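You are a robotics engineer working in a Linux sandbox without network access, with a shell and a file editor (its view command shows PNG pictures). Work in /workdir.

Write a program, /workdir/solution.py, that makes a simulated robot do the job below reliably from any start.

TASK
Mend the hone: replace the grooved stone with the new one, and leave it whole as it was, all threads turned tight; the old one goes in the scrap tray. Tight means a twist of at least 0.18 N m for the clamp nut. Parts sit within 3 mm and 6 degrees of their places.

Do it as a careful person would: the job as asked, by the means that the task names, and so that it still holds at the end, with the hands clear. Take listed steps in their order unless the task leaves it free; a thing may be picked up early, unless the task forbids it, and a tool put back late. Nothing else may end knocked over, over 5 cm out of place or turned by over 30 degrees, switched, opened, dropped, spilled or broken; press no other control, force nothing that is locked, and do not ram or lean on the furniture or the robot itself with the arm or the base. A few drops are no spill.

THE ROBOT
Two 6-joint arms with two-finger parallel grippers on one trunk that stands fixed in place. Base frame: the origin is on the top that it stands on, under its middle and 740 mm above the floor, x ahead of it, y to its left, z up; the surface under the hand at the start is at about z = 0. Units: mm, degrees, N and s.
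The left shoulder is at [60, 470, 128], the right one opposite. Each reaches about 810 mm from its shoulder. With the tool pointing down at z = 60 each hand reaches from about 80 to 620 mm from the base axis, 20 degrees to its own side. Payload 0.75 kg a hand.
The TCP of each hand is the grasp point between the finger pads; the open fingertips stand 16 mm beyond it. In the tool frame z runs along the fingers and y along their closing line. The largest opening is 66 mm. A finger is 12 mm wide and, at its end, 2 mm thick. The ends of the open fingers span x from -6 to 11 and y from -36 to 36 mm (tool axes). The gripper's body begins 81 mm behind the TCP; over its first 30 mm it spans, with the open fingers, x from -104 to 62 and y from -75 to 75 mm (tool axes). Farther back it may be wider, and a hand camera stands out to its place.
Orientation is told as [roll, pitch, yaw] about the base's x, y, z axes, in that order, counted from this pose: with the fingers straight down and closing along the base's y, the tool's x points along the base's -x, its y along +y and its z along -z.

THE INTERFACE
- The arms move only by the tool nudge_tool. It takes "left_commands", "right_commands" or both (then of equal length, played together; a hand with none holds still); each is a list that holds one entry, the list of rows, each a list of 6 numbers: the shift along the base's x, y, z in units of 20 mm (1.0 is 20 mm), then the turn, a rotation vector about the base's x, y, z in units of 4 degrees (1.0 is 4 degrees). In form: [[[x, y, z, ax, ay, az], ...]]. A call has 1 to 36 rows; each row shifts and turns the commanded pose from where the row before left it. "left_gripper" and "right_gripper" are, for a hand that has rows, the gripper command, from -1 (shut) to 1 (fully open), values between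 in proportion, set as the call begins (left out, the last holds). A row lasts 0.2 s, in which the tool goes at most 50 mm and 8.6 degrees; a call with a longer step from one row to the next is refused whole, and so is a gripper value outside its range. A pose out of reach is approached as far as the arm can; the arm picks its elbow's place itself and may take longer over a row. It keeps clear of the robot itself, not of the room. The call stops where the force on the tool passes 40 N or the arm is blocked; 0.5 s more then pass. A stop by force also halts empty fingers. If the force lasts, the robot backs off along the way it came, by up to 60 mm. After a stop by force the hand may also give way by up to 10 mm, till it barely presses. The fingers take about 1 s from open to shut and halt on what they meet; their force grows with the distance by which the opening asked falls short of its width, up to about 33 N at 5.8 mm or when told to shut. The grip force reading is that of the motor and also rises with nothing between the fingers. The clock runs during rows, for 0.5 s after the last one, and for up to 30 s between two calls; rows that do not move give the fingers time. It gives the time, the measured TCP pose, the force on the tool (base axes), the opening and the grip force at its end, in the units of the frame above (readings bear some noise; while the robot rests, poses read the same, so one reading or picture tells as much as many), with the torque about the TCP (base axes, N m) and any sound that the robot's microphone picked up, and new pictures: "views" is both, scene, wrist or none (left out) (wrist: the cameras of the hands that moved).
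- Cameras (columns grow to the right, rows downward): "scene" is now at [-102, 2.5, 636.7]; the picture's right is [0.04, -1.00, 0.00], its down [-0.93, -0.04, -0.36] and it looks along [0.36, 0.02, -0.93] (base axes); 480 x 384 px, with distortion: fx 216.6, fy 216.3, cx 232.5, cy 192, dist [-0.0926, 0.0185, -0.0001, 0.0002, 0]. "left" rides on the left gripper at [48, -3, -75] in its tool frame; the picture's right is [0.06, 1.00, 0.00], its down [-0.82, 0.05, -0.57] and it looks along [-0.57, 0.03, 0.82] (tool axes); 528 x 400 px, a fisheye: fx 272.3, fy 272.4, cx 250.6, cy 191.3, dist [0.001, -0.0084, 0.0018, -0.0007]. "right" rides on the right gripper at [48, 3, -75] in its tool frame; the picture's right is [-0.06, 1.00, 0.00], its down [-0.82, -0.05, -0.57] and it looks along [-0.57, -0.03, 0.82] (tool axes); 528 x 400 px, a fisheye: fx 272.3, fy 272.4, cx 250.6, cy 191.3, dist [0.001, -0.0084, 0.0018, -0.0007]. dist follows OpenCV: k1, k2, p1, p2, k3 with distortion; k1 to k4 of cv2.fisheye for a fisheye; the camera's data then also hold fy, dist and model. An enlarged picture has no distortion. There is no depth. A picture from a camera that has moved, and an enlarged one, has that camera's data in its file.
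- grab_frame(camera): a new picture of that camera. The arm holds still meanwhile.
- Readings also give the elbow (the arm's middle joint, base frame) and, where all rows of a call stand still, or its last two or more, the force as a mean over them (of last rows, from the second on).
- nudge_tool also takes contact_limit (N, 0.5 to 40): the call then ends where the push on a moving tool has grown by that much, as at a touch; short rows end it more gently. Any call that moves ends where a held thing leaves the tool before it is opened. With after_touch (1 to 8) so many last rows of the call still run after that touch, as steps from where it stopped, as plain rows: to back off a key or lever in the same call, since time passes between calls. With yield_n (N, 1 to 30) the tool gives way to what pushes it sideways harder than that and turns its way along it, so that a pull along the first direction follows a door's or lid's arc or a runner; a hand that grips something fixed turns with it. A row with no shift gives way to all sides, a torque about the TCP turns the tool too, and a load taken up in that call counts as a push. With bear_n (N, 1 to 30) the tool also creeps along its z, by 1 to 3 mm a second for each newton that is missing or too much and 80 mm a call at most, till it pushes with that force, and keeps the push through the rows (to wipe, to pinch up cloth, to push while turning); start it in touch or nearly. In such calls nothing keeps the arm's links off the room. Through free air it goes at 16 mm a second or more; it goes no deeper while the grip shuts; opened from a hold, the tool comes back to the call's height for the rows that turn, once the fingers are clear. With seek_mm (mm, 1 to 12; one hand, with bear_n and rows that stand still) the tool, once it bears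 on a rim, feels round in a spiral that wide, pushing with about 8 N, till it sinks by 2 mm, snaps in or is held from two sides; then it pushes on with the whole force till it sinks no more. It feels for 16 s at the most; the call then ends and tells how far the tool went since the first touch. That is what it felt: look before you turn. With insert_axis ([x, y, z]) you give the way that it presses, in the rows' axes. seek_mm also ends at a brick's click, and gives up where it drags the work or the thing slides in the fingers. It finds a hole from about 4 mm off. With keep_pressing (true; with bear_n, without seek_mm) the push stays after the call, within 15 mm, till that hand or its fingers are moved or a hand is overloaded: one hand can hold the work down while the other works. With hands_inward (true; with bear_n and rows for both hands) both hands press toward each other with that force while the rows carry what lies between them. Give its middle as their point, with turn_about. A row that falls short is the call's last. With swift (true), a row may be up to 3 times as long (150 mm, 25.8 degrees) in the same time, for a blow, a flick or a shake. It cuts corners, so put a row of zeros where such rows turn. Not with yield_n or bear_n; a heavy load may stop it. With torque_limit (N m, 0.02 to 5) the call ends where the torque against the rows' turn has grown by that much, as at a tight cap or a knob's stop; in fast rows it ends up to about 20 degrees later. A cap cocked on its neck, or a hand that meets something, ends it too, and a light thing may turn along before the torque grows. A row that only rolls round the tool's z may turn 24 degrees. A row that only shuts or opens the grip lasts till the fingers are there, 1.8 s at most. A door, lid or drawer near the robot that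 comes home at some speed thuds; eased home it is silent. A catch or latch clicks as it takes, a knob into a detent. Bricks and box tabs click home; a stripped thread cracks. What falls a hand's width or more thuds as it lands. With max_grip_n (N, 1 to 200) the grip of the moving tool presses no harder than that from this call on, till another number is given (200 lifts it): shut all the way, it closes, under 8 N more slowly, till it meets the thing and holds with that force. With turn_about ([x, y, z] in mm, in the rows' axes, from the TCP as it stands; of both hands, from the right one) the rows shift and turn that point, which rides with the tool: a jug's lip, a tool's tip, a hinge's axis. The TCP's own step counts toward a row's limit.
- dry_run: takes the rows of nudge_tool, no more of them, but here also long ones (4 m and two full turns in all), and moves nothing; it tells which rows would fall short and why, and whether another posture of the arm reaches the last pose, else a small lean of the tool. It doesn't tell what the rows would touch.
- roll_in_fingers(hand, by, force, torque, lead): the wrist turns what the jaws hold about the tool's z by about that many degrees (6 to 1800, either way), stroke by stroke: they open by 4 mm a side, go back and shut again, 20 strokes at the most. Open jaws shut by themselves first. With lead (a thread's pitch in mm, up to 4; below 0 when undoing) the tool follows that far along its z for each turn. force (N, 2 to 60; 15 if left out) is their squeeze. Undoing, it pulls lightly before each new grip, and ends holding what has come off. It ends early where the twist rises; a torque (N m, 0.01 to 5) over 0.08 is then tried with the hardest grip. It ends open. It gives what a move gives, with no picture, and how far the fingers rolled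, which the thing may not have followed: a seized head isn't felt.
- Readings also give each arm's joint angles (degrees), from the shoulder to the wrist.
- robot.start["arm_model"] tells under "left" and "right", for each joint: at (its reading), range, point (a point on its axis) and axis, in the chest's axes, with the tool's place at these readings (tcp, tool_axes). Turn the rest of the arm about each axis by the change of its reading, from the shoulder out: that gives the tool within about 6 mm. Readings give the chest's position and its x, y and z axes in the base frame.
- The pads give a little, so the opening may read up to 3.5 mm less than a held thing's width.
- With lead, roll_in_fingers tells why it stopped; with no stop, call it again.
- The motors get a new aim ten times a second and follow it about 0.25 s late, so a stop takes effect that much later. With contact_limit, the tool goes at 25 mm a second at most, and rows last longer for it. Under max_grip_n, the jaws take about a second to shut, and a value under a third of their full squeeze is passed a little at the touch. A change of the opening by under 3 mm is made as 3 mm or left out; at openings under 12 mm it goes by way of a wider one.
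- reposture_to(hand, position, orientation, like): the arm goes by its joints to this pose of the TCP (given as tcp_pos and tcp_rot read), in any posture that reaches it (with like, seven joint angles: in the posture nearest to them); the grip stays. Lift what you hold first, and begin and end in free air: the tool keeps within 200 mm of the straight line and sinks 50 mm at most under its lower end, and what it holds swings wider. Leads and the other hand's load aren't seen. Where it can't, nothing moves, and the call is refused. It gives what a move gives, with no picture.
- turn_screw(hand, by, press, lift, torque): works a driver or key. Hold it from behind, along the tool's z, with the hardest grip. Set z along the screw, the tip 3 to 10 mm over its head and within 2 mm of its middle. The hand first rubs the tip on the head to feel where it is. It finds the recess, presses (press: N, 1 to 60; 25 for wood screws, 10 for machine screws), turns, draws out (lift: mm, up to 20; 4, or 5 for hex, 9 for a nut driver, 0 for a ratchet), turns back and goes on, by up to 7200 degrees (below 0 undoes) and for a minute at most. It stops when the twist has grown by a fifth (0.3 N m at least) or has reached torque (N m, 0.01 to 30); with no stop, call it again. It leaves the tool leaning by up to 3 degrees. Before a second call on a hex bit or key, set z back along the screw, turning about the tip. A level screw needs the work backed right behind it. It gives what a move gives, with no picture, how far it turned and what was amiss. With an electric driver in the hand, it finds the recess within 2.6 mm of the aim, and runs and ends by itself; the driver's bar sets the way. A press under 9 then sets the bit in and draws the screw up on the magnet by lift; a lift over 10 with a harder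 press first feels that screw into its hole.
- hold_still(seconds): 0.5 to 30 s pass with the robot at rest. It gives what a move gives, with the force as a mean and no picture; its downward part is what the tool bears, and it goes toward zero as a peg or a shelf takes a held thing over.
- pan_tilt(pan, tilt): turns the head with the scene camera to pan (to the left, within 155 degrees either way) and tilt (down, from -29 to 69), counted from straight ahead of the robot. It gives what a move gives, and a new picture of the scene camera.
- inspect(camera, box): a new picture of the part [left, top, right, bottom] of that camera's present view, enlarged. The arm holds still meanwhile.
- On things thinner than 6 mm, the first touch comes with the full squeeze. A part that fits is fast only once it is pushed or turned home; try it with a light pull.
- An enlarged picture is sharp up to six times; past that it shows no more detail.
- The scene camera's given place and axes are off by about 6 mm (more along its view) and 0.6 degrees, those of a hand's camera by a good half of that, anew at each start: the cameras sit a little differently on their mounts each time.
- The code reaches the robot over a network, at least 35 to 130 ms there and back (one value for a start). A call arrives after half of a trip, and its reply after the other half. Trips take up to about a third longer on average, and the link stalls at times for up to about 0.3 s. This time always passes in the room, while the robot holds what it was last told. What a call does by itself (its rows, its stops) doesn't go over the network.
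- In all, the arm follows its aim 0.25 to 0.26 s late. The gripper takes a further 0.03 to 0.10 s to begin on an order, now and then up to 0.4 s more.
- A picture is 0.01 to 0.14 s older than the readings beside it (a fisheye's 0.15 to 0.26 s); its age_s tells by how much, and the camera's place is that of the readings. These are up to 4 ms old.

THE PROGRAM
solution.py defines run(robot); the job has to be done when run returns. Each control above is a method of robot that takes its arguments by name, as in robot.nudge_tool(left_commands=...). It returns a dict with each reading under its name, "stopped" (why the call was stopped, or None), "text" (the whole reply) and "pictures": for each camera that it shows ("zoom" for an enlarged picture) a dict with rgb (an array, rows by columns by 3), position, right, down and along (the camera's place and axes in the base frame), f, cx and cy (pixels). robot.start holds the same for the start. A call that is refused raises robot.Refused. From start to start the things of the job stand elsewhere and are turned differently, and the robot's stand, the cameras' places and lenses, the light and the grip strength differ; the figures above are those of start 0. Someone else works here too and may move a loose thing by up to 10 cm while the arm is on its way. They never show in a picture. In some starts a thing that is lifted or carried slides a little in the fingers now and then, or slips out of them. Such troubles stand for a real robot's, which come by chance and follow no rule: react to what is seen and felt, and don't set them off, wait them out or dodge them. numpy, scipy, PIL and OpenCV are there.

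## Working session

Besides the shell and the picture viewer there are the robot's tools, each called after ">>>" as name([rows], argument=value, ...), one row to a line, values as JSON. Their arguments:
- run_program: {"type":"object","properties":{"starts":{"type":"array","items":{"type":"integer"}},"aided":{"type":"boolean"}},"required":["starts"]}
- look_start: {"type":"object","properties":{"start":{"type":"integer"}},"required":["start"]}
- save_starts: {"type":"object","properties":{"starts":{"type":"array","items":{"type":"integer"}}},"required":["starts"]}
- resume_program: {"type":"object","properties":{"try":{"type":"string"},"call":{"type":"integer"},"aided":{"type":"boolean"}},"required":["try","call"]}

Start 0 reads:
t: 0.0
left_tcp_pos: [329.6, 125.5, 234.0]
left_tcp_rot: [0.8, 0.5, -0.3]
left_ft_force: [0.0, -0.1, 0.4]
left_torque: [0.0, -0.02, 0.01]
left_gripper_width: 65.9
left_gripper_force: 0.1
left_joint angles: [52.0, 16.6, 0.0, 66.7, 0.0, 97.7, 51.6]
left_elbow: [148.0, 356.9, 398.9]
right_tcp_pos: [320.8, -146.4, 277.7]
right_tcp_rot: [-0.7, 0.5, 0.3]
right_ft_force: [0.2, -0.2, -0.2]
right_torque: [0.01, -0.01, 0.02]
right_gripper_width: 65.9
right_gripper_force: 0.0
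right_joint angles: [51.1, 13.4, 0.0, 62.9, 0.0, 104.6, 50.8]
right_elbow: [140.0, -371.0, 405.9]
chest position: [0.1, -0.2, 127.9]
chest axes: [[1.0, -0.0002, 0.0], [0.0002, 1.0, 0.0], [0.0, 0.0, 1.0]]
head pan, tilt: [2.4, 68.8]
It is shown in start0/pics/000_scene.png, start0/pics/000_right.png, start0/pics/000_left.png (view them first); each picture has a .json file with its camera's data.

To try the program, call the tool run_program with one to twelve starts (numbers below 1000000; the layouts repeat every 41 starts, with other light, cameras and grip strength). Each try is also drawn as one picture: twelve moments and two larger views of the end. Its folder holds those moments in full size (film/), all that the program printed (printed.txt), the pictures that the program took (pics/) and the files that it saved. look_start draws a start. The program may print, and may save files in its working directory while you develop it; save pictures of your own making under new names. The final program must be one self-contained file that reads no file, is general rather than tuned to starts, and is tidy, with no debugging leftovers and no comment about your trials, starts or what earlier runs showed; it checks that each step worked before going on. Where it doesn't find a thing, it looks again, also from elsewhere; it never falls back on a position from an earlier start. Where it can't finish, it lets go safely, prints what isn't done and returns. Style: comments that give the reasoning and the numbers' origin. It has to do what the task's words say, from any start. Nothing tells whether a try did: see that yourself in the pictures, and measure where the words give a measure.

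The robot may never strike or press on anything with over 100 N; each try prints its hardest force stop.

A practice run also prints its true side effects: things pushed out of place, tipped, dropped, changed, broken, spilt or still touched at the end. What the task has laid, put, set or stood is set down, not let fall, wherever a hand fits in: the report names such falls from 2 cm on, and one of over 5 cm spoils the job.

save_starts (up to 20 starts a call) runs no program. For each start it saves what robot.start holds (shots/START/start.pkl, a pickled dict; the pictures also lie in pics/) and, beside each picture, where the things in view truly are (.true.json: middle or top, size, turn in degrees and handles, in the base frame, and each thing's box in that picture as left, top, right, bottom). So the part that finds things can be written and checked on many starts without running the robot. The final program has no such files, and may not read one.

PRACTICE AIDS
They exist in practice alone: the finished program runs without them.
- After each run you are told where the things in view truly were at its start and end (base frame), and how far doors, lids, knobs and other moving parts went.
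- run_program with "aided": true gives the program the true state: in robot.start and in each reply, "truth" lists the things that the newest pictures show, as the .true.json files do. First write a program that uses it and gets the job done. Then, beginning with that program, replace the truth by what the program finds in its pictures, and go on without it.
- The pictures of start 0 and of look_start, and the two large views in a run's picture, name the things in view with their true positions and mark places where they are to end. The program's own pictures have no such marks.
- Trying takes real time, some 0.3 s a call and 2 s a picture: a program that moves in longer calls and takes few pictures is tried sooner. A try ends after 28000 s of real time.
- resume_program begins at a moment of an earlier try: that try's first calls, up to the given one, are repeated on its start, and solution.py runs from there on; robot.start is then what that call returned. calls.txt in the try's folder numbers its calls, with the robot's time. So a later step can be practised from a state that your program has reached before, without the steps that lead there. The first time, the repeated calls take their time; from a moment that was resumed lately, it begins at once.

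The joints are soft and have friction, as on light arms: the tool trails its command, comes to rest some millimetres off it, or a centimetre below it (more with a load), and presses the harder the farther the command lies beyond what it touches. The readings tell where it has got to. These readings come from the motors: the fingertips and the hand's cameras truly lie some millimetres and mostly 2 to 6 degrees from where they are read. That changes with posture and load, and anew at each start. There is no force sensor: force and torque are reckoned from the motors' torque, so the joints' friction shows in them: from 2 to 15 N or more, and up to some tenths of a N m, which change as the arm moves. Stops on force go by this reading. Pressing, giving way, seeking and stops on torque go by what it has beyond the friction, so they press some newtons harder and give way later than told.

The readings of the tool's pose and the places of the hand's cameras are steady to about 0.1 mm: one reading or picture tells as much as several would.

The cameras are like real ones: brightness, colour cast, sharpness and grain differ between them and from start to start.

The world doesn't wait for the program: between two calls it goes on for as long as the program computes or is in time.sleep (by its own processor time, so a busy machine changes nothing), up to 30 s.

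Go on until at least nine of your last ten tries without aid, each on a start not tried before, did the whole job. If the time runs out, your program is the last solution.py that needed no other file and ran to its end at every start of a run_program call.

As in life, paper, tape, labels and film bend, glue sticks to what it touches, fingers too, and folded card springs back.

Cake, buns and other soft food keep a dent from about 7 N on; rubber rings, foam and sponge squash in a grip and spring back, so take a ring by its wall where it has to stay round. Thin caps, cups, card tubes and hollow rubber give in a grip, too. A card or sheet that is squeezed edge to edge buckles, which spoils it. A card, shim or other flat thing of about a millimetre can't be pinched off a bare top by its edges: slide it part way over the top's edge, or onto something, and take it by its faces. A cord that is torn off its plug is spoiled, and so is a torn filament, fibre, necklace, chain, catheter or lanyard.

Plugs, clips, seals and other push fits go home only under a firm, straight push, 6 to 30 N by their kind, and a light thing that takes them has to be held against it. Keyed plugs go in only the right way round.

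```bash
cd /workdir; ls -laR . | head -50; cat start0/pics/*.json; nproc; free -g; python3 -V
```

```text
.:
total 16
drwxr-xr-x  4 agent agent 4096 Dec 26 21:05 .
drwxr-xr-x 22 root  root  4096 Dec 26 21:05 ..
drwxr-xr-x  2 agent agent 4096 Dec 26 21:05 pics
drwxr-xr-x  3 agent agent 4096 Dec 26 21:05 start0

./pics:
total 8
drwxr-xr-x 2 agent agent 4096 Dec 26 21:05 .
drwxr-xr-x 4 agent agent 4096 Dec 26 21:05 ..

./start0:
total 12
drwxr-xr-x 3 agent agent 4096 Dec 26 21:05 .
drwxr-xr-x 4 agent agent 4096 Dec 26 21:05 ..
drwxr-xr-x 2 agent agent 4096 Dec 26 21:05 pics

./start0/pics:
total 856
drwxr-xr-x 2 agent agent   4096 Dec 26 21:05 .
drwxr-xr-x 3 agent agent   4096 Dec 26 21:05 ..
-rw-r--r-- 1 agent agent    269 Jan  1  1970 000_left.json
-rw-r--r-- 1 agent agent 272123 Jan  1  1970 000_left.png
-rw-r--r-- 1 agent agent    273 Jan  1  1970 000_right.json
-rw-r--r-- 1 agent agent 293443 Jan  1  1970 000_right.png
-rw-r--r-- 1 agent agent    271 Jan  1  1970 000_scene.json
-rw-r--r-- 1 agent agent 283702 Jan  1  1970 000_scene.png
{"position": [283.1, 121.6, 309.0], "right": [-0.0534, 0.9985, 0.0132], "down": [0.823, 0.0365, 0.5669], "along": [0.5656, 0.0411, -0.8237], "f": 272.3, "cx": 250.6, "cy": 191.3, "fy": 272.4, "dist": [0.001, -0.0084, 0.0018, -0.0007], "model": "fisheye", "age_s": 0.25}{"position": [273.5, -143.8, 353.1], "right": [0.0564, 0.9983, -0.0131], "down": [0.8226, -0.039, 0.5673], "along": [0.5658, -0.0427, -0.8234], "f": 272.3, "cx": 250.6, "cy": 191.3, "fy": 272.4, "dist": [0.001, -0.0084, 0.0018, -0.0007], "model": "fisheye", "age_s": 0.226}{"position": [-102.0, 2.5, 636.7], "right": [0.0424, -0.9991, 0.0], "down": [-0.9312, -0.0395, -0.3624], "along": [0.362, 0.0154, -0.932], "f": 216.6, "cx": 232.5, "cy": 192.0, "fy": 216.3, "dist": [-0.0926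, 0.0185, -0.0001, 0.0002, 0], "model": "radial", "age_s": 0.051}2
               total        used        free      shared  buff/cache   available
Mem:               3           0           3           0           0           3
Swap:              0           0           0
Python 3.13.15
```

View /workdir/start0/pics/000_scene.png

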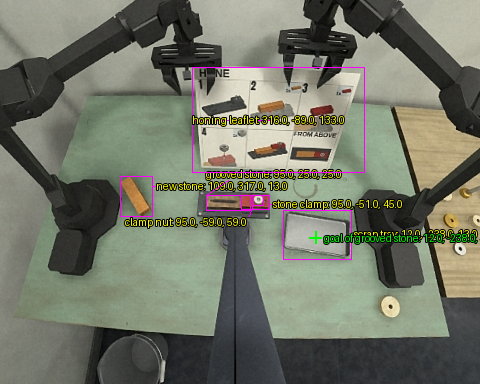

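View /workdir/start0/pics/000_right.png

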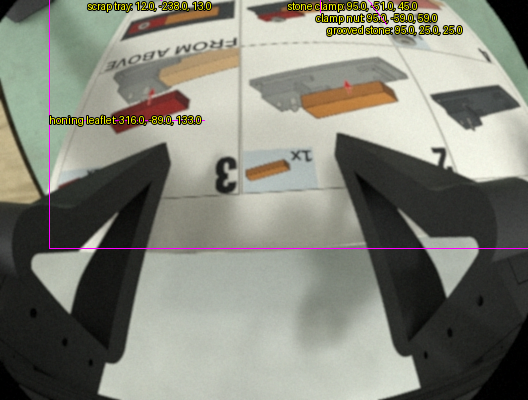

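View /workdir/start0/pics/000_left.png

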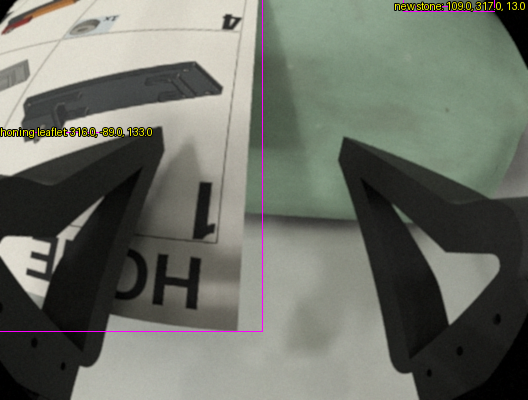

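>>> save_starts(starts=[0,1,2,3,4,5,6,7,8,9,10,11,12,13,14,15,16,17,18,19])

```text
shots/0: start.pkl, pics/000_scene.true.json, pics/000_right.true.json, pics/000_left.true.json
shots/1: start.pkl, pics/000_scene.true.json, pics/000_right.true.json, pics/000_left.true.json
shots/2: start.pkl, pics/000_scene.true.json, pics/000_right.true.json, pics/000_left.true.json
shots/3: start.pkl, pics/000_scene.true.json, pics/000_right.true.json, pics/000_left.true.json
shots/4: start.pkl, pics/000_scene.true.json, pics/000_right.true.json, pics/000_left.true.json
shots/5: start.pkl, pics/000_scene.true.json, pics/000_right.true.json, pics/000_left.true.json
shots/6: start.pkl, pics/000_scene.true.json, pics/000_right.true.json, pics/000_left.true.json
shots/7: start.pkl, pics/000_scene.true.json, pics/000_right.true.json, pics/000_left.true.json
shots/8: start.pkl, pics/000_scene.true.json, pics/000_right.true.json, pics/000_left.true.json
shots/9: start.pkl, pics/000_scene.true.json, pics/000_right.true.json, pics/000_left.true.json
shots/10: start.pkl, pics/000_scene.true.json, pics/000_right.true.json, pics/000_left.true.json
shots/11: start.pkl, pics/000_scene.true.json, pics/000_right.true.json, pics/000_left.true.json
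shots/12: start.pkl, pics/000_scene.true.json, pics/000_right.true.json, pics/000_left.true.json
shots/13: start.pkl, pics/000_scene.true.json, pics/000_right.true.json, pics/000_left.true.json
shots/14: start.pkl, pics/000_scene.true.json, pics/000_right.true.json, pics/000_left.true.json
shots/15: start.pkl, pics/000_scene.true.json, pics/000_right.true.json, pics/000_left.true.json
shots/16: start.pkl, pics/000_scene.true.json, pics/000_right.true.json, pics/000_left.true.json
shots/17: start.pkl, pics/000_scene.true.json, pics/000_right.true.json, pics/000_left.true.json
shots/18: start.pkl, pics/000_scene.true.json, pics/000_right.true.json, pics/000_left.true.json
shots/19: start.pkl, pics/000_scene.true.json, pics/000_right.true.json, pics/000_left.true.json
```

>>> look_start(start=1)

```text
t: 0.0
left_tcp_pos: [294.8, 196.0, 285.6]
left_tcp_rot: [0.5, 0.5, -0.2]
left_ft_force: [0.5, -0.6, 0.6]
left_torque: [-0.01, 0.0, -0.01]
left_gripper_width: 66.1
left_gripper_force: 0.1
left_joint angles: [49.4, 1.8, 0.0, 76.8, 0.1, 102.1, 49.2]
left_elbow: [105.1, 418.0, 425.8]
right_tcp_pos: [350.0, -51.1, 233.0]
right_tcp_rot: [-0.8, 0.5, 0.2]
right_ft_force: [-0.2, 0.6, 0.0]
right_torque: [0.03, -0.01, -0.01]
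right_gripper_width: 66.1
right_gripper_force: 0.0
right_joint angles: [55.3, 38.2, 0.0, 31.2, 0.0, 111.6, 55.1]
right_elbow: [192.0, -278.9, 327.1]
chest position: [0.2, 0.1, 128.0]
chest axes: [[1.0, -0.0002, 0.0], [0.0002, 1.0, 0.0], [0.0, 0.0, 1.0]]
head pan, tilt: [2.9, 63.2]
pictures: runs/002_start1/pics/000_scene.png, runs/002_start1/pics/000_right.png, runs/002_start1/pics/000_left.png
```

```bash
cd /workdir; cat shots/0/pics/000_scene.true.json; echo; python3 -c "
import pickle
d=pickle.load(open('shots/0/start.pkl','rb'))
for k,v in d.items():
    if k=='pictures':
        for c,p in v.items(): print(c,{a:(b if a!='rgb' else b.shape) for a,b in p.items()})
    else: print(k,repr(v))
"; ls shots/0/pics
```

```text
{"time_s": 0.0, "things": [{"name": "new stone", "centre": [109.0, 317.0, 13.0], "size": [130.0, 36.0, 26.0], "yaw": 39.0, "tilt": 0, "foot_top_z": [0.0, 26.0], "box": [120, 176, 152, 216]}, {"name": "stone clamp", "centre": [95.0, -51.0, 45.0], "size": [78.0, 36.0, 14.0], "yaw": -90.0, "tilt": 0, "foot_top_z": [38.0, 52.0], "box": [241, 195, 269, 209]}, {"name": "clamp nut", "centre": [95.0, -59.0, 59.0], "size": [26.0, 26.0, 14.0], "yaw": -90.0, "tilt": 0, "foot_top_z": [52.0, 66.0], "box": [253, 195, 263, 205]}, {"name": "grooved stone", "centre": [95.0, 25.0, 25.0], "size": [130.0, 36.0, 26.0], "yaw": -90.0, "tilt": 0, "foot_top_z": [12.0, 38.0], "box": [206, 195, 250, 210]}, {"name": "tray", "top": [12.0, -238.0, 4.0], "size": [184.0, 104.0], "yaw": -98.0}, {"name": "honing leaflet", "centre": [316.0, -89.0, 133.0], "size": [420.0, 193.0, 265.0], "yaw": -90.0, "tilt": 0, "foot_top_z": [0.0, 265.0], "box": [192, 67, 364, 172]}, {"name": "scrap tray", "centre": [12.0, -238.0, 13.0], "size": [190.0, 110.0, 25.0], "yaw": -98.0, "tilt": 0, "foot_top_z":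 [0.0, 25.0], "box": [283, 210, 351, 259]}]}
stopped None
text 't: 0.0\nleft_tcp_pos: [329.6, 125.5, 234.0]\nleft_tcp_rot: [0.8, 0.5, -0.3]\nleft_ft_force: [0.0, -0.1, 0.4]\nleft_torque: [0.0, -0.02, 0.01]\nleft_gripper_width: 65.9\nleft_gripper_force: 0.1\nleft_joint angles: [52.0, 16.6, 0.0, 66.7, 0.0, 97.7, 51.6]\nleft_elbow: [148.0, 356.9, 398.9]\nright_tcp_pos: [320.8, -146.4, 277.7]\nright_tcp_rot: [-0.7, 0.5, 0.3]\nright_ft_force: [0.2, -0.2, -0.2]\nright_torque: [0.01, -0.01, 0.02]\nright_gripper_width: 65.9\nright_gripper_force: 0.0\nright_joint angles: [51.1, 13.4, 0.0, 62.9, 0.0, 104.6, 50.8]\nright_elbow: [140.0, -371.0, 405.9]\nchest position: [0.1, -0.2, 127.9]\nchest axes: [[1.0, -0.0002, 0.0], [0.0002, 1.0, 0.0], [0.0, 0.0, 1.0]]\nhead pan, tilt: [2.4, 68.8]'
t 0.0
left_tcp_pos [329.6, 125.5, 234.0]
left_tcp_rot [0.8, 0.5, -0.3]
left_ft_force [0.0, -0.1, 0.4]
left_torque [0.0, -0.02, 0.01]
left_gripper_width 65.9
left_gripper_force 0.1
left_joint angles [52.0, 16.6, 0.0, 66.7, 0.0, 97.7, 51.6]
left_elbow [148.0, 356.9, 398.9]
right_tcp_pos [320.8, -146.4, 277.7]
right_tcp_rot [-0.7, 0.5, 0.3]
right_ft_force [0.2, -0.2, -0.2]
right_torque [0.01, -0.01, 0.02]
right_gripper_width 65.9
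right_gripper_force 0.0
right_joint angles [51.1, 13.4, 0.0, 62.9, 0.0, 104.6, 50.8]
right_elbow [140.0, -371.0, 405.9]
chest position [0.1, -0.2, 127.9]
chest axes [[1.0, -0.0002, 0.0], [0.0002, 1.0, 0.0], [0.0, 0.0, 1.0]]
head pan, tilt [2.4, 68.8]
scene {'position': array([-102. ,    2.5,  636.7]), 'right': array([ 0.0424, -0.9991,  0.    ]), 'down': array([-0.9312, -0.0395, -0.3624]), 'along': array([ 0.362 ,  0.0154, -0.932 ]), 'f': 216.6, 'cx': 232.5, 'cy': 192.0, 'fy': 216.3, 'dist': array([-0.0926,  0.0185, -0.0001,  0.0002,  0.    ]), 'model': 'radial', 'age_s': 0.051, 'rgb': (384, 480, 3)}
right {'position': array([ 273.5, -143.8,  353.1]), 'right': array([ 0.0564,  0.9983, -0.0131]), 'down': array([ 0.8226, -0.039 ,  0.5673]), 'along': array([ 0.5658, -0.0427, -0.8234]), 'f': 272.3, 'cx': 250.6, 'cy': 191.3, 'fy': 272.4, 'dist': array([ 0.001 , -0.0084,  0.0018, -0.0007]), 'model': 'fisheye', 'age_s': 0.226, 'rgb': (400, 528, 3)}
left {'position': array([283.1, 121.6, 309. ]), 'right': array([-0.0534,  0.9985,  0.0132]), 'down': array([0.823 , 0.0365, 0.5669]), 'along': array([ 0.5656,  0.0411, -0.8237]), 'f': 272.3, 'cx': 250.6, 'cy': 191.3, 'fy': 272.4, 'dist': array([ 0.001 , -0.0084,  0.0018, -0.0007]), 'model': 'fisheye', 'age_s': 0.25, 'rgb': (400, 528, 3)}
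arm_model {'left': {'at': [51.98, 16.61, 0.0, 66.66, -0.03, 97.69, 51.63], 'range': [[-175.0, 175.0], [-104.0, 70.0], [0.0, 0.0], [2.0, 178.0], [-175.0, 175.0], [-105.0, 126.0], [-175.0, 175.0]], 'point': [[60.0, 470.0, -48.0], [60.0, 470.0, 0.0], [60.0, 470.0, 0.0], [147.9, 357.5, 270.5], [270.3, 201.0, 294.0], [331.4, 122.8, 305.7], [330.4, 124.2, 201.0]], 'axis': [[0.0, 0.0, -1.0], [0.7878, 0.6159, 0.0], [0.0, 0.0, 0.0], [0.7878, 0.6159, 0.0], [-0.6116, 0.7824, -0.1173], [0.7878, 0.6159, 0.0005], [0.0099, -0.0134, 0.9999]], 'slides': [False, False, False, False, False, False, False], 'tcp': [329.5, 125.5, 106.0], 'tool_axes': [[-0.9999, 0.0053, 0.0092], [0.0054, 0.9999, 0.0134], [-0.0091, 0.0134, -0.9999]]}, 'right': {'at': [51.14, 13.35, 0.0, 62.91, 0.0, 104.62, 50.82], 'range': [[-175.0, 175.0], [-104.0, 70.0], [0.0, 0.0], [2.0, 178.0], [-175.0, 175.0], [-105.0, 126.0], [-175.0, 175.0]], 'point': [[60.0, -470.0, -48.0], [60.0, -470.0, 0.0], [60.0, -470.0, 0.0], [139.8, -370.9, 278.2], [261.7, -219.6, 325.7], [322.7, -144.0, 349.4], [321.7, -145.3, 244.7]], 'axis': [[0.0, 0.0, 1.0], [-0.7787, 0.6274, 0.0], [0.0, 0.0, 0.0], [-0.7787, 0.6274, 0.0], [0.6095, 0.7564, 0.2375], [-0.7787, 0.6274, -0.0001], [-0.0096, -0.012, -0.9999]], 'slides': [False, False, False, False, False, False, False], 'tcp': [320.8, -146.4, 149.7], 'tool_axes': [[-1.0, -0.0047, 0.0088], [-0.0048, 0.9999, -0.012], [-0.0088, -0.012, -0.9999]]}}
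000_left.json
000_left.png
000_left.true.json
000_right.json
000_right.png
000_right.true.json
000_scene.json
000_scene.png
000_scene.true.json
```

>>> save_starts(starts=[20,21,22,23,24,25,26,27,28,29,30,31,32,33,34,35,36,37,38,39])

```text
shots/20: start.pkl, pics/000_scene.true.json, pics/000_right.true.json, pics/000_left.true.json
shots/21: start.pkl, pics/000_scene.true.json, pics/000_right.true.json, pics/000_left.true.json
shots/22: start.pkl, pics/000_scene.true.json, pics/000_right.true.json, pics/000_left.true.json
shots/23: start.pkl, pics/000_scene.true.json, pics/000_right.true.json, pics/000_left.true.json
shots/24: start.pkl, pics/000_scene.true.json, pics/000_right.true.json, pics/000_left.true.json
shots/25: start.pkl, pics/000_scene.true.json, pics/000_right.true.json, pics/000_left.true.json
shots/26: start.pkl, pics/000_scene.true.json, pics/000_right.true.json, pics/000_left.true.json
shots/27: start.pkl, pics/000_scene.true.json, pics/000_right.true.json, pics/000_left.true.json
shots/28: start.pkl, pics/000_scene.true.json, pics/000_right.true.json, pics/000_left.true.json
shots/29: start.pkl, pics/000_scene.true.json, pics/000_right.true.json, pics/000_left.true.json
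shots/30: start.pkl, pics/000_scene.true.json, pics/000_right.true.json, pics/000_left.true.json
shots/31: start.pkl, pics/000_scene.true.json, pics/000_right.true.json, pics/000_left.true.json
shots/32: start.pkl, pics/000_scene.true.json, pics/000_right.true.json, pics/000_left.true.json
shots/33: start.pkl, pics/000_scene.true.json, pics/000_right.true.json, pics/000_left.true.json
shots/34: start.pkl, pics/000_scene.true.json, pics/000_right.true.json, pics/000_left.true.json
shots/35: start.pkl, pics/000_scene.true.json, pics/000_right.true.json, pics/000_left.true.json
shots/36: start.pkl, pics/000_scene.true.json, pics/000_right.true.json, pics/000_left.true.json
shots/37: start.pkl, pics/000_scene.true.json, pics/000_right.true.json, pics/000_left.true.json
shots/38: start.pkl, pics/000_scene.true.json, pics/000_right.true.json, pics/000_left.true.json
shots/39: start.pkl, pics/000_scene.true.json, pics/000_right.true.json, pics/000_left.true.json
```

View /workdir/runs/002_start1/pics/000_scene.png

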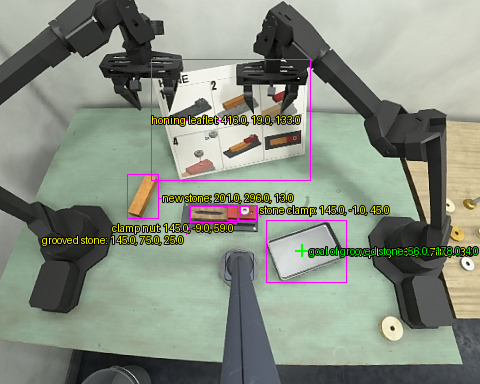

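```bash
cd /workdir; cat > tab.py <<'E'
import json,pickle,glob
for s in range(41):
    try: t=json.load(open(f'shots/{s}/pics/000_scene.true.json'))['things']
    except: continue
    d=pickle.load(open(f'shots/{s}/start.pkl','rb'))
    o=f'{s:2d} '
    T={x['name']:x for x in t}
    for n in ['grooved stone','stone clamp','clamp nut','new stone','scrap tray','honing leaflet']:
        x=T.get(n)
        if x: o+=f"{n[:5]} {x['centre'][0]:4.0f},{x['centre'][1]:4.0f},{x['centre'][2]:3.0f} {x['yaw']:4.0f} |"
        else: o+=n+' --|'
    print(o,[n for n in T if n not in ['grooved stone','stone clamp','clamp nut','new stone','scrap tray','honing leaflet','tray']])
for s in range(41):
    try: t=json.load(open(f'shots/{s}/pics/000_scene.true.json'))['things']
    except: continue
    d=pickle.load(open(f'shots/{s}/start.pkl','rb'))
    print(s,[ (x['size']) for x in t], d['left_tcp_pos'],d['right_tcp_pos'],d['head pan, tilt'],d['pictures']['scene']['position'],d['chest position'])
E
python3 tab.py; python3 -c "
from PIL import Image
W=Image.new('RGB',(480*4,384*3))
for i in range(12):
    W.paste(Image.open(f'shots/{i}/pics/000_scene.png'),(480*(i%4),384*(i//4)))
W.save('pics/m0.png')"
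```

```text
 0 groov   95,  25, 25  -90 |stone   95, -51, 45  -90 |clamp   95, -59, 59  -90 |new s  109, 317, 13   39 |scrap   12,-238, 13  -98 |honin  316, -89,133  -90 | []
 1 groov  145,  75, 25  -90 |stone  145,  -1, 45  -90 |clamp  145,  -9, 59  -90 |new s  201, 296, 13  -12 |scrap   56,-178, 13  -70 |honin  416,  19,133  -74 | []
 2 groov  145,  75, 25  -90 |stone  145,  -1, 45  -90 |clamp  145,  -9, 59  -90 |new s   91, 258, 13 -166 |scrap  229,-163, 13  -78 |honin  430, 189,133  -80 | []
 3 groov  145,  75, 25  -90 |stone  145,  -1, 45  -90 |clamp  145,  -9, 59  -90 |new s  274, 232, 13  -76 |scrap  111,-247, 13  -80 |honin  462,  52,133  -87 | []
 4 groov  155, -75, 25   90 |stone  155,   1, 45   90 |clamp  155,   9, 59   90 |new s  274,-413, 13 -154 |scrap   50, 192, 13   82 |honing leaflet --| []
 5 groov  145,  75, 25  -90 |stone  145,  -1, 45  -90 |clamp  145,  -9, 59  -90 |new s  189, 319, 13 -133 |scrap   99,-198, 13  -95 |honin  413, -68,133 -104 | []
 6 groov  105, -25, 25   90 |stone  105,  51, 45   90 |clamp  105,  59, 59   90 |new s  143,-305, 13  167 |scrap   34, 236, 13   53 |honing leaflet --| ['largest rawhide disc']
 7 groov  145,  75, 25  -90 |stone  145,  -1, 45  -90 |clamp  145,  -9, 59  -90 |new s  205, 342, 13   82 |scrap  108,-214, 13 -120 |honin  382,  42,133  -79 | []
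 8 groov   95,  25, 25  -90 |stone   95, -51, 45  -90 |clamp   95, -59, 59  -90 |new s   10, 279, 13   66 |scrap  171,-273, 13  -72 |honin  341,  73,133  -97 | []
 9 groov  145,  75, 25  -90 |stone  145,  -1, 45  -90 |clamp  145,  -9, 59  -90 |new s  120, 276, 13   -9 |scrap  147,-205, 13  -74 |honin  414, 191,133  -88 | []
10 groov   95,  75, 25  -90 |stone   95,  -1, 45  -90 |clamp   95,  -9, 59  -90 |new s  112, 291, 13  114 |scrap tray --|honin  381,  36,133  -84 | ['middling rawhide disc', 'wide brass plate']
11 groov  145,  75, 25  -90 |stone  145,  -1, 45  -90 |clamp  145,  -9, 59  -90 |new s   97, 260, 13  -29 |scrap  159,-209, 13 -103 |honin  413, 146,133  -86 | []
12 groov   95,  75, 25  -90 |stone   95,  -1, 45  -90 |clamp   95,  -9, 59  -90 |new s  103, 281, 13  -22 |scrap   16,-213, 13 -120 |honin  371, 125,133  -76 | []
13 groov  145,  75, 25  -90 |stone  145,  -1, 45  -90 |clamp  145,  -9, 59  -90 |new s  154, 276, 13   17 |scrap  172,-233, 13 -120 |honin  437, 106,133  -81 | []
14 groov   95,  75, 25  -90 |stone   95,  -1, 45  -90 |clamp   95,  -9, 59  -90 |new s  181, 287, 13  -98 |scrap  176,-197, 13  -81 |honin  341, 145,133  -86 | []
15 groov  145,  75, 25  -90 |stone  145,  -1, 45  -90 |clamp  145,  -9, 59  -90 |new s  249, 267, 13   88 |scrap   40,-200, 13 -112 |honin  428,  40,133  -90 | []
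16 groov  145,  75, 25  -90 |stone  145,  -1, 45  -90 |clamp  145,  -9, 59  -90 |new s  177, 291, 13  172 |scrap  109,-252, 13  -56 |honin  403,  72,133  -89 | []
17 groov  145,  75, 25  -90 |stone  145,  -1, 45  -90 |clamp  145,  -9, 59  -90 |new s   49, 219, 13  178 |scrap  152,-186, 13  -88 |honin  414,  14,133 -105 | []
18 groov  145,  75, 25  -90 |stone  145,  -1, 45  -90 |clamp  145,  -9, 59  -90 |new s  172, 282, 13   60 |scrap  231,-240, 13  -72 |honin  453, 113,133  -91 | []
19 groov  145,  75, 25  -90 |stone  145,  -1, 45  -90 |clamp  145,  -9, 59  -90 |new s  195, 309, 13  -87 |scrap  215,-237, 13 -110 |honin  448,  -3,133  -94 | []
20 groov  145,  75, 25  -90 |stone  145,  -1, 45  -90 |clamp  145,  -9, 59  -90 |new s  163, 260, 13  161 |scrap  205,-232, 13 -115 |honin  438,  52,133  -84 | []
21 groov  145,  75, 25  -90 |stone  145,  -1, 45  -90 |clamp  145,  -9, 59  -90 |new s  215, 270, 13  -85 |scrap   98,-166, 13  -87 |honin  401, 100,133  -80 | []
22 groov  145,  75, 25  -90 |stone  145,  -1, 45  -90 |clamp  145,  -9, 59  -90 |new s  246, 416, 13    3 |scrap  192,-216, 13  -57 |honin  458, 167,133  -90 | []
23 groov  145,  75, 25  -90 |stone  145,  -1, 45  -90 |clamp  145,  -9, 59  -90 |new s  164, 267, 13 -145 |scrap   88,-245, 13 -120 |honin  345, -57,133  -87 | []
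24 groov  145,  75, 25  -90 |stone  145,  -1, 45  -90 |clamp  145,  -9, 59  -90 |new s  293, 338, 13  173 |scrap  139,-203, 13  -72 |honin  374,  38,133  -86 | []
25 groov   95,  75, 25  -90 |stone   95,  -1, 45  -90 |clamp   95,  -9, 59  -90 |new s  199, 336, 13  149 |scrap  111,-214, 13  -83 |honin  405, 160,133  -90 | []
26 groov  145,  75, 25  -90 |stone  145,  -1, 45  -90 |clamp  145,  -9, 59  -90 |new s  197, 304, 13  117 |scrap  160,-216, 13  -79 |honin  405, 155,133 -100 | []
27 groov  105, -25, 25   90 |stone  105,  51, 45   90 |clamp  105,  59, 59   90 |new s  147,-336, 13  -31 |scrap   60, 236, 13   58 |honing leaflet --| ['largest rawhide disc']
28 groov  145,  75, 25  -90 |stone  145,  -1, 45  -90 |clamp  145,  -9, 59  -90 |new s  179, 250, 13 -105 |scrap  199,-231, 13 -100 |honin  435,  92,133  -91 | []
29 groov  145,  75, 25  -90 |stone  145,  -1, 45  -90 |clamp  145,  -9, 59  -90 |new s  221, 273, 13  180 |scrap   56,-171, 13 -101 |honin  316, -65,133  -86 | []
30 groov  145,  75, 25  -90 |stone  145,  -1, 45  -90 |clamp  145,  -9, 59  -90 |new s  104, 289, 13   32 |scrap  114,-231, 13  -68 |honin  426,   6,133  -80 | []
31 groov  145,  75, 25  -90 |stone  145,  -1, 45  -90 |clamp  145,  -9, 59  -90 |new s   31, 166, 13 -137 |scrap  138,-185, 13 -102 |honin  376,  -1,133  -93 | []
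32 groov  145,  75, 25  -90 |stone  145,  -1, 45  -90 |clamp  145,  -9, 59  -90 |new s   95, 258, 13   35 |scrap   84,-251, 13 -100 |honin  338, 160,133  -83 | []
33 groov  145,  75, 25  -90 |stone  145,  -1, 45  -90 |clamp  145,  -9, 59  -90 |new s  113, 279, 13   94 |scrap  217,-190, 13  -81 |honin  352, 174,133  -81 | []
34 groov  145,  75, 25  -90 |stone  145,  -1, 45  -90 |clamp  145,  -9, 59  -90 |new s   -3, 203, 13 -120 |scrap  206,-232, 13  -70 |honin  399, 138,133  -78 | []
35 groov  145,  75, 25  -90 |stone  145,  -1, 45  -90 |clamp  145,  -9, 59  -90 |new s   20, 231, 13  150 |scrap  209,-215, 13  -61 |honin  401, 183,133  -90 | []
36 groov  145,  75, 25  -90 |stone  145,  -1, 45  -90 |clamp  145,  -9, 59  -90 |new s  244, 138, 13  -67 |scrap   75,-218, 13  -75 |honin  460,  97,133  -92 | []
37 groov  145,  75, 25  -90 |stone  145,  -1, 45  -90 |clamp  145,  -9, 59  -90 |new s  147, 311, 13  -18 |scrap  172,-220, 13  -69 |honin  429, 129,133  -92 | []
38 groov  145,  75, 25  -90 |stone  145,  -1, 45  -90 |clamp  145,  -9, 59  -90 |new s  159, 203, 13  -12 |scrap   27,-189, 13  -80 |honin  373, -33,133  -89 | []
39 groov  145,  75, 25  -90 |stone  145,  -1, 45  -90 |clamp  145,  -9, 59  -90 |new s  228, 293, 13   15 |scrap  115,-182, 13  -89 |honin  405,  33,133  -90 | []
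0 [[130.0, 36.0, 26.0], [78.0, 36.0, 14.0], [26.0, 26.0, 14.0], [130.0, 36.0, 26.0], [184.0, 104.0], [420.0, 193.0, 265.0], [190.0, 110.0, 25.0]] [329.6, 125.5, 234.0] [320.8, -146.4, 277.7] [2.4, 68.8] [-102.     2.5  636.7] [0.1, -0.2, 127.9]
1 [[130.0, 36.0, 26.0], [78.0, 36.0, 14.0], [26.0, 26.0, 14.0], [130.0, 36.0, 26.0], [184.0, 104.0], [420.0, 193.0, 265.0], [190.0, 110.0, 25.0]] [294.8, 196.0, 285.6] [350.0, -51.1, 233.0] [2.9, 63.2] [-94.6   3.3 642.8] [0.2, 0.1, 128.0]
2 [[130.0, 36.0, 26.0], [78.0, 36.0, 14.0], [26.0, 26.0, 14.0], [130.0, 36.0, 26.0], [184.0, 104.0], [420.0, 193.0, 265.0], [190.0, 110.0, 25.0]] [393.7, 325.7, 265.9] [346.6, -64.1, 233.2] [-6.0, 65.1] [-97.3  -6.6 640.6] [0.0, 0.1, 128.1]
3 [[130.0, 36.0, 26.0], [78.0, 36.0, 14.0], [26.0, 26.0, 14.0], [130.0, 36.0, 26.0], [184.0, 104.0], [420.0, 193.0, 265.0], [190.0, 110.0, 25.0]] [313.1, 162.4, 234.7] [283.6, -53.4, 269.4] [-17.2, 63.5] [-97.7 -19.2 642.4] [0.1, 0.0, 128.0]
4 [[130.0, 36.0, 26.0], [78.0, 36.0, 14.0], [26.0, 26.0, 14.0], [130.0, 36.0, 26.0], [184.0, 104.0], [190.0, 110.0, 25.0]] [288.5, 6.1, 233.4] [373.8, -294.6, 265.2] [-8.7, 64.7] [-97.2  -9.6 641. ] [-0.0, -0.2, 128.2]
5 [[130.0, 36.0, 26.0], [78.0, 36.0, 14.0], [26.0, 26.0, 14.0], [130.0, 36.0, 26.0], [184.0, 104.0], [420.0, 193.0, 265.0], [190.0, 110.0, 25.0]] [329.8, 257.5, 280.2] [283.1, -55.3, 281.8] [2.2, 61.1] [-91.9   2.6 645.1] [0.1, -0.1, 128.0]
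6 [[130.0, 36.0, 26.0], [78.0, 36.0, 14.0], [26.0, 26.0, 14.0], [130.0, 36.0, 26.0], [184.0, 104.0], [58.0, 58.0, 14.0], [190.0, 110.0, 25.0]] [312.6, 163.7, 234.4] [329.9, -125.4, 256.2] [16.6, 66.8] [-101.8   17.4  638.8] [0.1, -0.0, 127.9]
7 [[130.0, 36.0, 26.0], [78.0, 36.0, 14.0], [26.0, 26.0, 14.0], [130.0, 36.0, 26.0], [184.0, 104.0], [420.0, 193.0, 265.0], [190.0, 110.0, 25.0]] [281.2, 214.9, 296.0] [288.0, -27.8, 253.9] [0.6, 68.8] [-1.019e+02  6.000e-01  6.367e+02] [-0.1, 0.0, 128.0]
8 [[130.0, 36.0, 26.0], [78.0, 36.0, 14.0], [26.0, 26.0, 14.0], [130.0, 36.0, 26.0], [184.0, 104.0], [420.0, 193.0, 265.0], [190.0, 110.0, 25.0]] [334.9, 108.0, 233.9] [346.8, -232.7, 235.5] [0.4, 68.8] [-1.020e+02  5.000e-01  6.367e+02] [-0.1, -0.0, 128.1]
9 [[130.0, 36.0, 26.0], [78.0, 36.0, 14.0], [26.0, 26.0, 14.0], [130.0, 36.0, 26.0], [184.0, 104.0], [420.0, 193.0, 265.0], [190.0, 110.0, 25.0]] [296.7, 192.5, 294.9] [350.4, -42.9, 232.8] [-5.2, 68.8] [-102.2   -5.2  636.8] [0.1, -0.2, 128.0]
10 [[130.0, 36.0, 26.0], [78.0, 36.0, 14.0], [26.0, 26.0, 14.0], [130.0, 36.0, 26.0], [184.0, 104.0], [50.0, 50.0, 14.0], [420.0, 193.0, 265.0], [48.0, 48.0, 8.0]] [287.3, 304.0, 316.3] [395.4, -469.6, 203.6] [2.7, 68.8] [-102.     2.7  636.7] [-0.1, 0.2, 128.0]
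11 [[130.0, 36.0, 26.0], [78.0, 36.0, 14.0], [26.0, 26.0, 14.0], [130.0, 36.0, 26.0], [184.0, 104.0], [420.0, 193.0, 265.0], [190.0, 110.0, 25.0]] [361.6, 295.7, 277.7] [345.4, -70.7, 233.1] [8.1, 68.8] [-102.5    8.2  636.8] [-0.1, -0.0, 127.9]
12 [[130.0, 36.0, 26.0], [78.0, 36.0, 14.0], [26.0, 26.0, 14.0], [130.0, 36.0, 26.0], [184.0, 104.0], [420.0, 193.0, 265.0], [190.0, 110.0, 25.0]] [287.5, 304.8, 353.2] [287.3, -25.6, 233.2] [0.8, 62.3] [-93.    0.9 643.1] [0.1, 0.1, 128.0]
13 [[130.0, 36.0, 26.0], [78.0, 36.0, 14.0], [26.0, 26.0, 14.0], [130.0, 36.0, 26.0], [184.0, 104.0], [420.0, 193.0, 265.0], [190.0, 110.0, 25.0]] [342.0, 239.7, 235.4] [341.9, -85.1, 233.7] [3.4, 65.9] [-98.1   3.7 639.8] [-0.1, 0.1, 128.1]
14 [[130.0, 36.0, 26.0], [78.0, 36.0, 14.0], [26.0, 26.0, 14.0], [130.0, 36.0, 26.0], [184.0, 104.0], [420.0, 193.0, 265.0], [190.0, 110.0, 25.0]] [417.2, 323.5, 234.9] [284.8, -48.1, 254.8] [-2.5, 56.8] [-86.6  -3.3 650.4] [-0.1, 0.0, 128.0]
15 [[130.0, 36.0, 26.0], [78.0, 36.0, 14.0], [26.0, 26.0, 14.0], [130.0, 36.0, 26.0], [184.0, 104.0], [420.0, 193.0, 265.0], [190.0, 110.0, 25.0]] [332.1, 254.2, 275.8] [277.7, -77.9, 266.5] [-7.5, 71.5] [-106.4   -7.   634. ] [0.1, -0.1, 127.8]
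16 [[130.0, 36.0, 26.0], [78.0, 36.0, 14.0], [26.0, 26.0, 14.0], [130.0, 36.0, 26.0], [184.0, 104.0], [420.0, 193.0, 265.0], [190.0, 110.0, 25.0]] [402.9, 330.4, 234.6] [342.0, -83.7, 233.4] [-11.2, 61.4] [-93.4 -13.1 644.8] [0.0, -0.1, 127.9]
17 [[130.0, 36.0, 26.0], [78.0, 36.0, 14.0], [26.0, 26.0, 14.0], [130.0, 36.0, 26.0], [184.0, 104.0], [420.0, 193.0, 265.0], [190.0, 110.0, 25.0]] [380.5, 244.3, 234.9] [277.1, -81.4, 279.1] [13.6, 66.5] [-100.6   14.4  639.1] [0.2, 0.1, 127.9]
18 [[130.0, 36.0, 26.0], [78.0, 36.0, 14.0], [26.0, 26.0, 14.0], [130.0, 36.0, 26.0], [184.0, 104.0], [420.0, 193.0, 265.0], [190.0, 110.0, 25.0]] [314.0, 161.1, 234.5] [348.4, -58.5, 232.9] [-7.9, 58.7] [-89.5  -9.8 648. ] [-0.1, 0.1, 128.0]
19 [[130.0, 36.0, 26.0], [78.0, 36.0, 14.0], [26.0, 26.0, 14.0], [130.0, 36.0, 26.0], [184.0, 104.0], [420.0, 193.0, 265.0], [190.0, 110.0, 25.0]] [354.1, 221.2, 235.0] [286.6, -35.6, 261.2] [-2.5, 64.0] [-95.6  -2.8 641.8] [-0.1, 0.1, 128.1]
20 [[130.0, 36.0, 26.0], [78.0, 36.0, 14.0], [26.0, 26.0, 14.0], [130.0, 36.0, 26.0], [184.0, 104.0], [420.0, 193.0, 265.0], [190.0, 110.0, 25.0]] [332.3, 253.7, 282.4] [345.6, -69.3, 233.3] [-7.2, 66.3] [-99.1  -7.6 639.3] [-0.0, -0.2, 128.0]
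21 [[130.0, 36.0, 26.0], [78.0, 36.0, 14.0], [26.0, 26.0, 14.0], [130.0, 36.0, 26.0], [184.0, 104.0], [420.0, 193.0, 265.0], [190.0, 110.0, 25.0]] [329.4, 256.2, 235.6] [346.4, -68.0, 233.4] [0.8, 68.8] [-101.9    0.8  636.8] [-0.0, -0.0, 127.9]
22 [[130.0, 36.0, 26.0], [78.0, 36.0, 14.0], [26.0, 26.0, 14.0], [130.0, 36.0, 26.0], [184.0, 104.0], [420.0, 193.0, 265.0], [190.0, 110.0, 25.0]] [340.1, 315.4, 235.6] [288.5, -12.7, 233.0] [6.7, 63.8] [-95.7   7.6 642. ] [-0.0, -0.1, 127.9]
23 [[130.0, 36.0, 26.0], [78.0, 36.0, 14.0], [26.0, 26.0, 14.0], [130.0, 36.0, 26.0], [184.0, 104.0], [420.0, 193.0, 265.0], [190.0, 110.0, 25.0]] [287.9, 205.1, 291.4] [334.3, -112.1, 233.7] [-10.6, 63.3] [-95.6 -11.9 642.6] [-0.1, -0.1, 128.1]
24 [[130.0, 36.0, 26.0], [78.0, 36.0, 14.0], [26.0, 26.0, 14.0], [130.0, 36.0, 26.0], [184.0, 104.0], [420.0, 193.0, 265.0], [190.0, 110.0, 25.0]] [375.5, 274.1, 259.3] [281.3, -63.1, 282.9] [-9.9, 68.8] [-102.8   -9.9  636.7] [-0.0, 0.2, 128.0]
25 [[130.0, 36.0, 26.0], [78.0, 36.0, 14.0], [26.0, 26.0, 14.0], [130.0, 36.0, 26.0], [184.0, 104.0], [420.0, 193.0, 265.0], [190.0, 110.0, 25.0]] [373.1, 419.2, 297.8] [349.1, -53.3, 233.0] [8.7, 68.8] [-102.7    8.7  636.7] [-0.1, -0.0, 127.8]
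26 [[130.0, 36.0, 26.0], [78.0, 36.0, 14.0], [26.0, 26.0, 14.0], [130.0, 36.0, 26.0], [184.0, 104.0], [420.0, 193.0, 265.0], [190.0, 110.0, 25.0]] [356.7, 217.3, 235.0] [343.9, -80.4, 233.2] [3.8, 68.8] [-102.1    3.9  636.7] [-0.0, 0.0, 128.1]
27 [[130.0, 36.0, 26.0], [78.0, 36.0, 14.0], [26.0, 26.0, 14.0], [130.0, 36.0, 26.0], [184.0, 104.0], [190.0, 110.0, 25.0], [58.0, 58.0, 14.0]] [332.1, 118.4, 233.4] [328.9, -125.4, 257.7] [-7.8, 68.8] [-102.5   -8.   636.7] [0.1, 0.0, 127.9]
28 [[130.0, 36.0, 26.0], [78.0, 36.0, 14.0], [26.0, 26.0, 14.0], [130.0, 36.0, 26.0], [184.0, 104.0], [420.0, 193.0, 265.0], [190.0, 110.0, 25.0]] [385.6, 269.1, 234.5] [284.5, -51.0, 281.0] [5.2, 65.2] [-97.4   5.7 640.4] [0.2, -0.2, 128.0]
29 [[130.0, 36.0, 26.0], [78.0, 36.0, 14.0], [26.0, 26.0, 14.0], [130.0, 36.0, 26.0], [184.0, 104.0], [420.0, 193.0, 265.0], [190.0, 110.0, 25.0]] [397.1, 378.6, 235.1] [287.7, -22.1, 233.1] [-8.3, 62.3] [-94.   -9.7 643.8] [-0.1, -0.0, 127.9]
30 [[130.0, 36.0, 26.0], [78.0, 36.0, 14.0], [26.0, 26.0, 14.0], [130.0, 36.0, 26.0], [184.0, 104.0], [420.0, 193.0, 265.0], [190.0, 110.0, 25.0]] [267.1, 232.3, 338.6] [350.3, -44.9, 233.1] [2.2, 64.9] [-96.8   2.5 640.8] [-0.1, -0.0, 128.1]
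31 [[130.0, 36.0, 26.0], [78.0, 36.0, 14.0], [26.0, 26.0, 14.0], [130.0, 36.0, 26.0], [184.0, 104.0], [420.0, 193.0, 265.0], [190.0, 110.0, 25.0]] [305.9, 176.7, 267.2] [345.5, -72.6, 233.2] [1.9, 63.1] [-94.3   2.2 642.9] [0.1, 0.0, 128.1]
32 [[130.0, 36.0, 26.0], [78.0, 36.0, 14.0], [26.0, 26.0, 14.0], [130.0, 36.0, 26.0], [184.0, 104.0], [420.0, 193.0, 265.0], [190.0, 110.0, 25.0]] [328.0, 259.5, 235.8] [348.6, -57.9, 232.8] [-6.9, 68.8] [-102.4   -7.   636.7] [-0.0, 0.0, 127.8]
33 [[130.0, 36.0, 26.0], [78.0, 36.0, 14.0], [26.0, 26.0, 14.0], [130.0, 36.0, 26.0], [184.0, 104.0], [420.0, 193.0, 265.0], [190.0, 110.0, 25.0]] [333.6, 252.1, 235.1] [287.7, -25.3, 232.8] [6.9, 68.8] [-102.3    6.9  636.7] [0.1, 0.1, 127.9]
34 [[130.0, 36.0, 26.0], [78.0, 36.0, 14.0], [26.0, 26.0, 14.0], [130.0, 36.0, 26.0], [184.0, 104.0], [420.0, 193.0, 265.0], [190.0, 110.0, 25.0]] [319.3, 149.7, 285.9] [276.5, -83.0, 265.8] [-3.6, 71.3] [-105.7   -3.4  634.2] [0.1, -0.1, 128.1]
35 [[130.0, 36.0, 26.0], [78.0, 36.0, 14.0], [26.0, 26.0, 14.0], [130.0, 36.0, 26.0], [184.0, 104.0], [420.0, 193.0, 265.0], [190.0, 110.0, 25.0]] [357.3, 215.1, 234.8] [350.2, -45.6, 233.3] [-3.5, 68.8] [-102.1   -3.5  636.7] [0.1, -0.1, 128.0]
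36 [[130.0, 36.0, 26.0], [78.0, 36.0, 14.0], [26.0, 26.0, 14.0], [130.0, 36.0, 26.0], [184.0, 104.0], [420.0, 193.0, 265.0], [190.0, 110.0, 25.0]] [304.3, 180.2, 300.6] [340.1, -92.1, 233.9] [-3.8, 68.7] [-102.    -3.8  636.7] [-0.0, 0.0, 128.0]
37 [[130.0, 36.0, 26.0], [78.0, 36.0, 14.0], [26.0, 26.0, 14.0], [130.0, 36.0, 26.0], [184.0, 104.0], [420.0, 193.0, 265.0], [190.0, 110.0, 25.0]] [299.0, 188.8, 274.3] [348.5, -56.5, 233.3] [1.5, 63.3] [-94.6   1.7 642.6] [-0.2, -0.0, 128.1]
38 [[130.0, 36.0, 26.0], [78.0, 36.0, 14.0], [26.0, 26.0, 14.0], [130.0, 36.0, 26.0], [184.0, 104.0], [420.0, 193.0, 265.0], [190.0, 110.0, 25.0]] [296.7, 192.6, 297.4] [277.7, -80.4, 279.4] [-8.6, 68.8] [-102.6   -8.7  636.7] [0.1, -0.2, 128.0]
39 [[130.0, 36.0, 26.0], [78.0, 36.0, 14.0], [26.0, 26.0, 14.0], [130.0, 36.0, 26.0], [184.0, 104.0], [420.0, 193.0, 265.0], [190.0, 110.0, 25.0]] [297.8, 191.0, 304.1] [350.8, -42.8, 233.8] [11.3, 68.8] [-103.    11.4  636.7] [0.0, -0.1, 128.0]
```

>>> save_starts(starts=[40])

```text
shots/40: start.pkl, pics/000_scene.true.json, pics/000_right.true.json, pics/000_left.true.json
```

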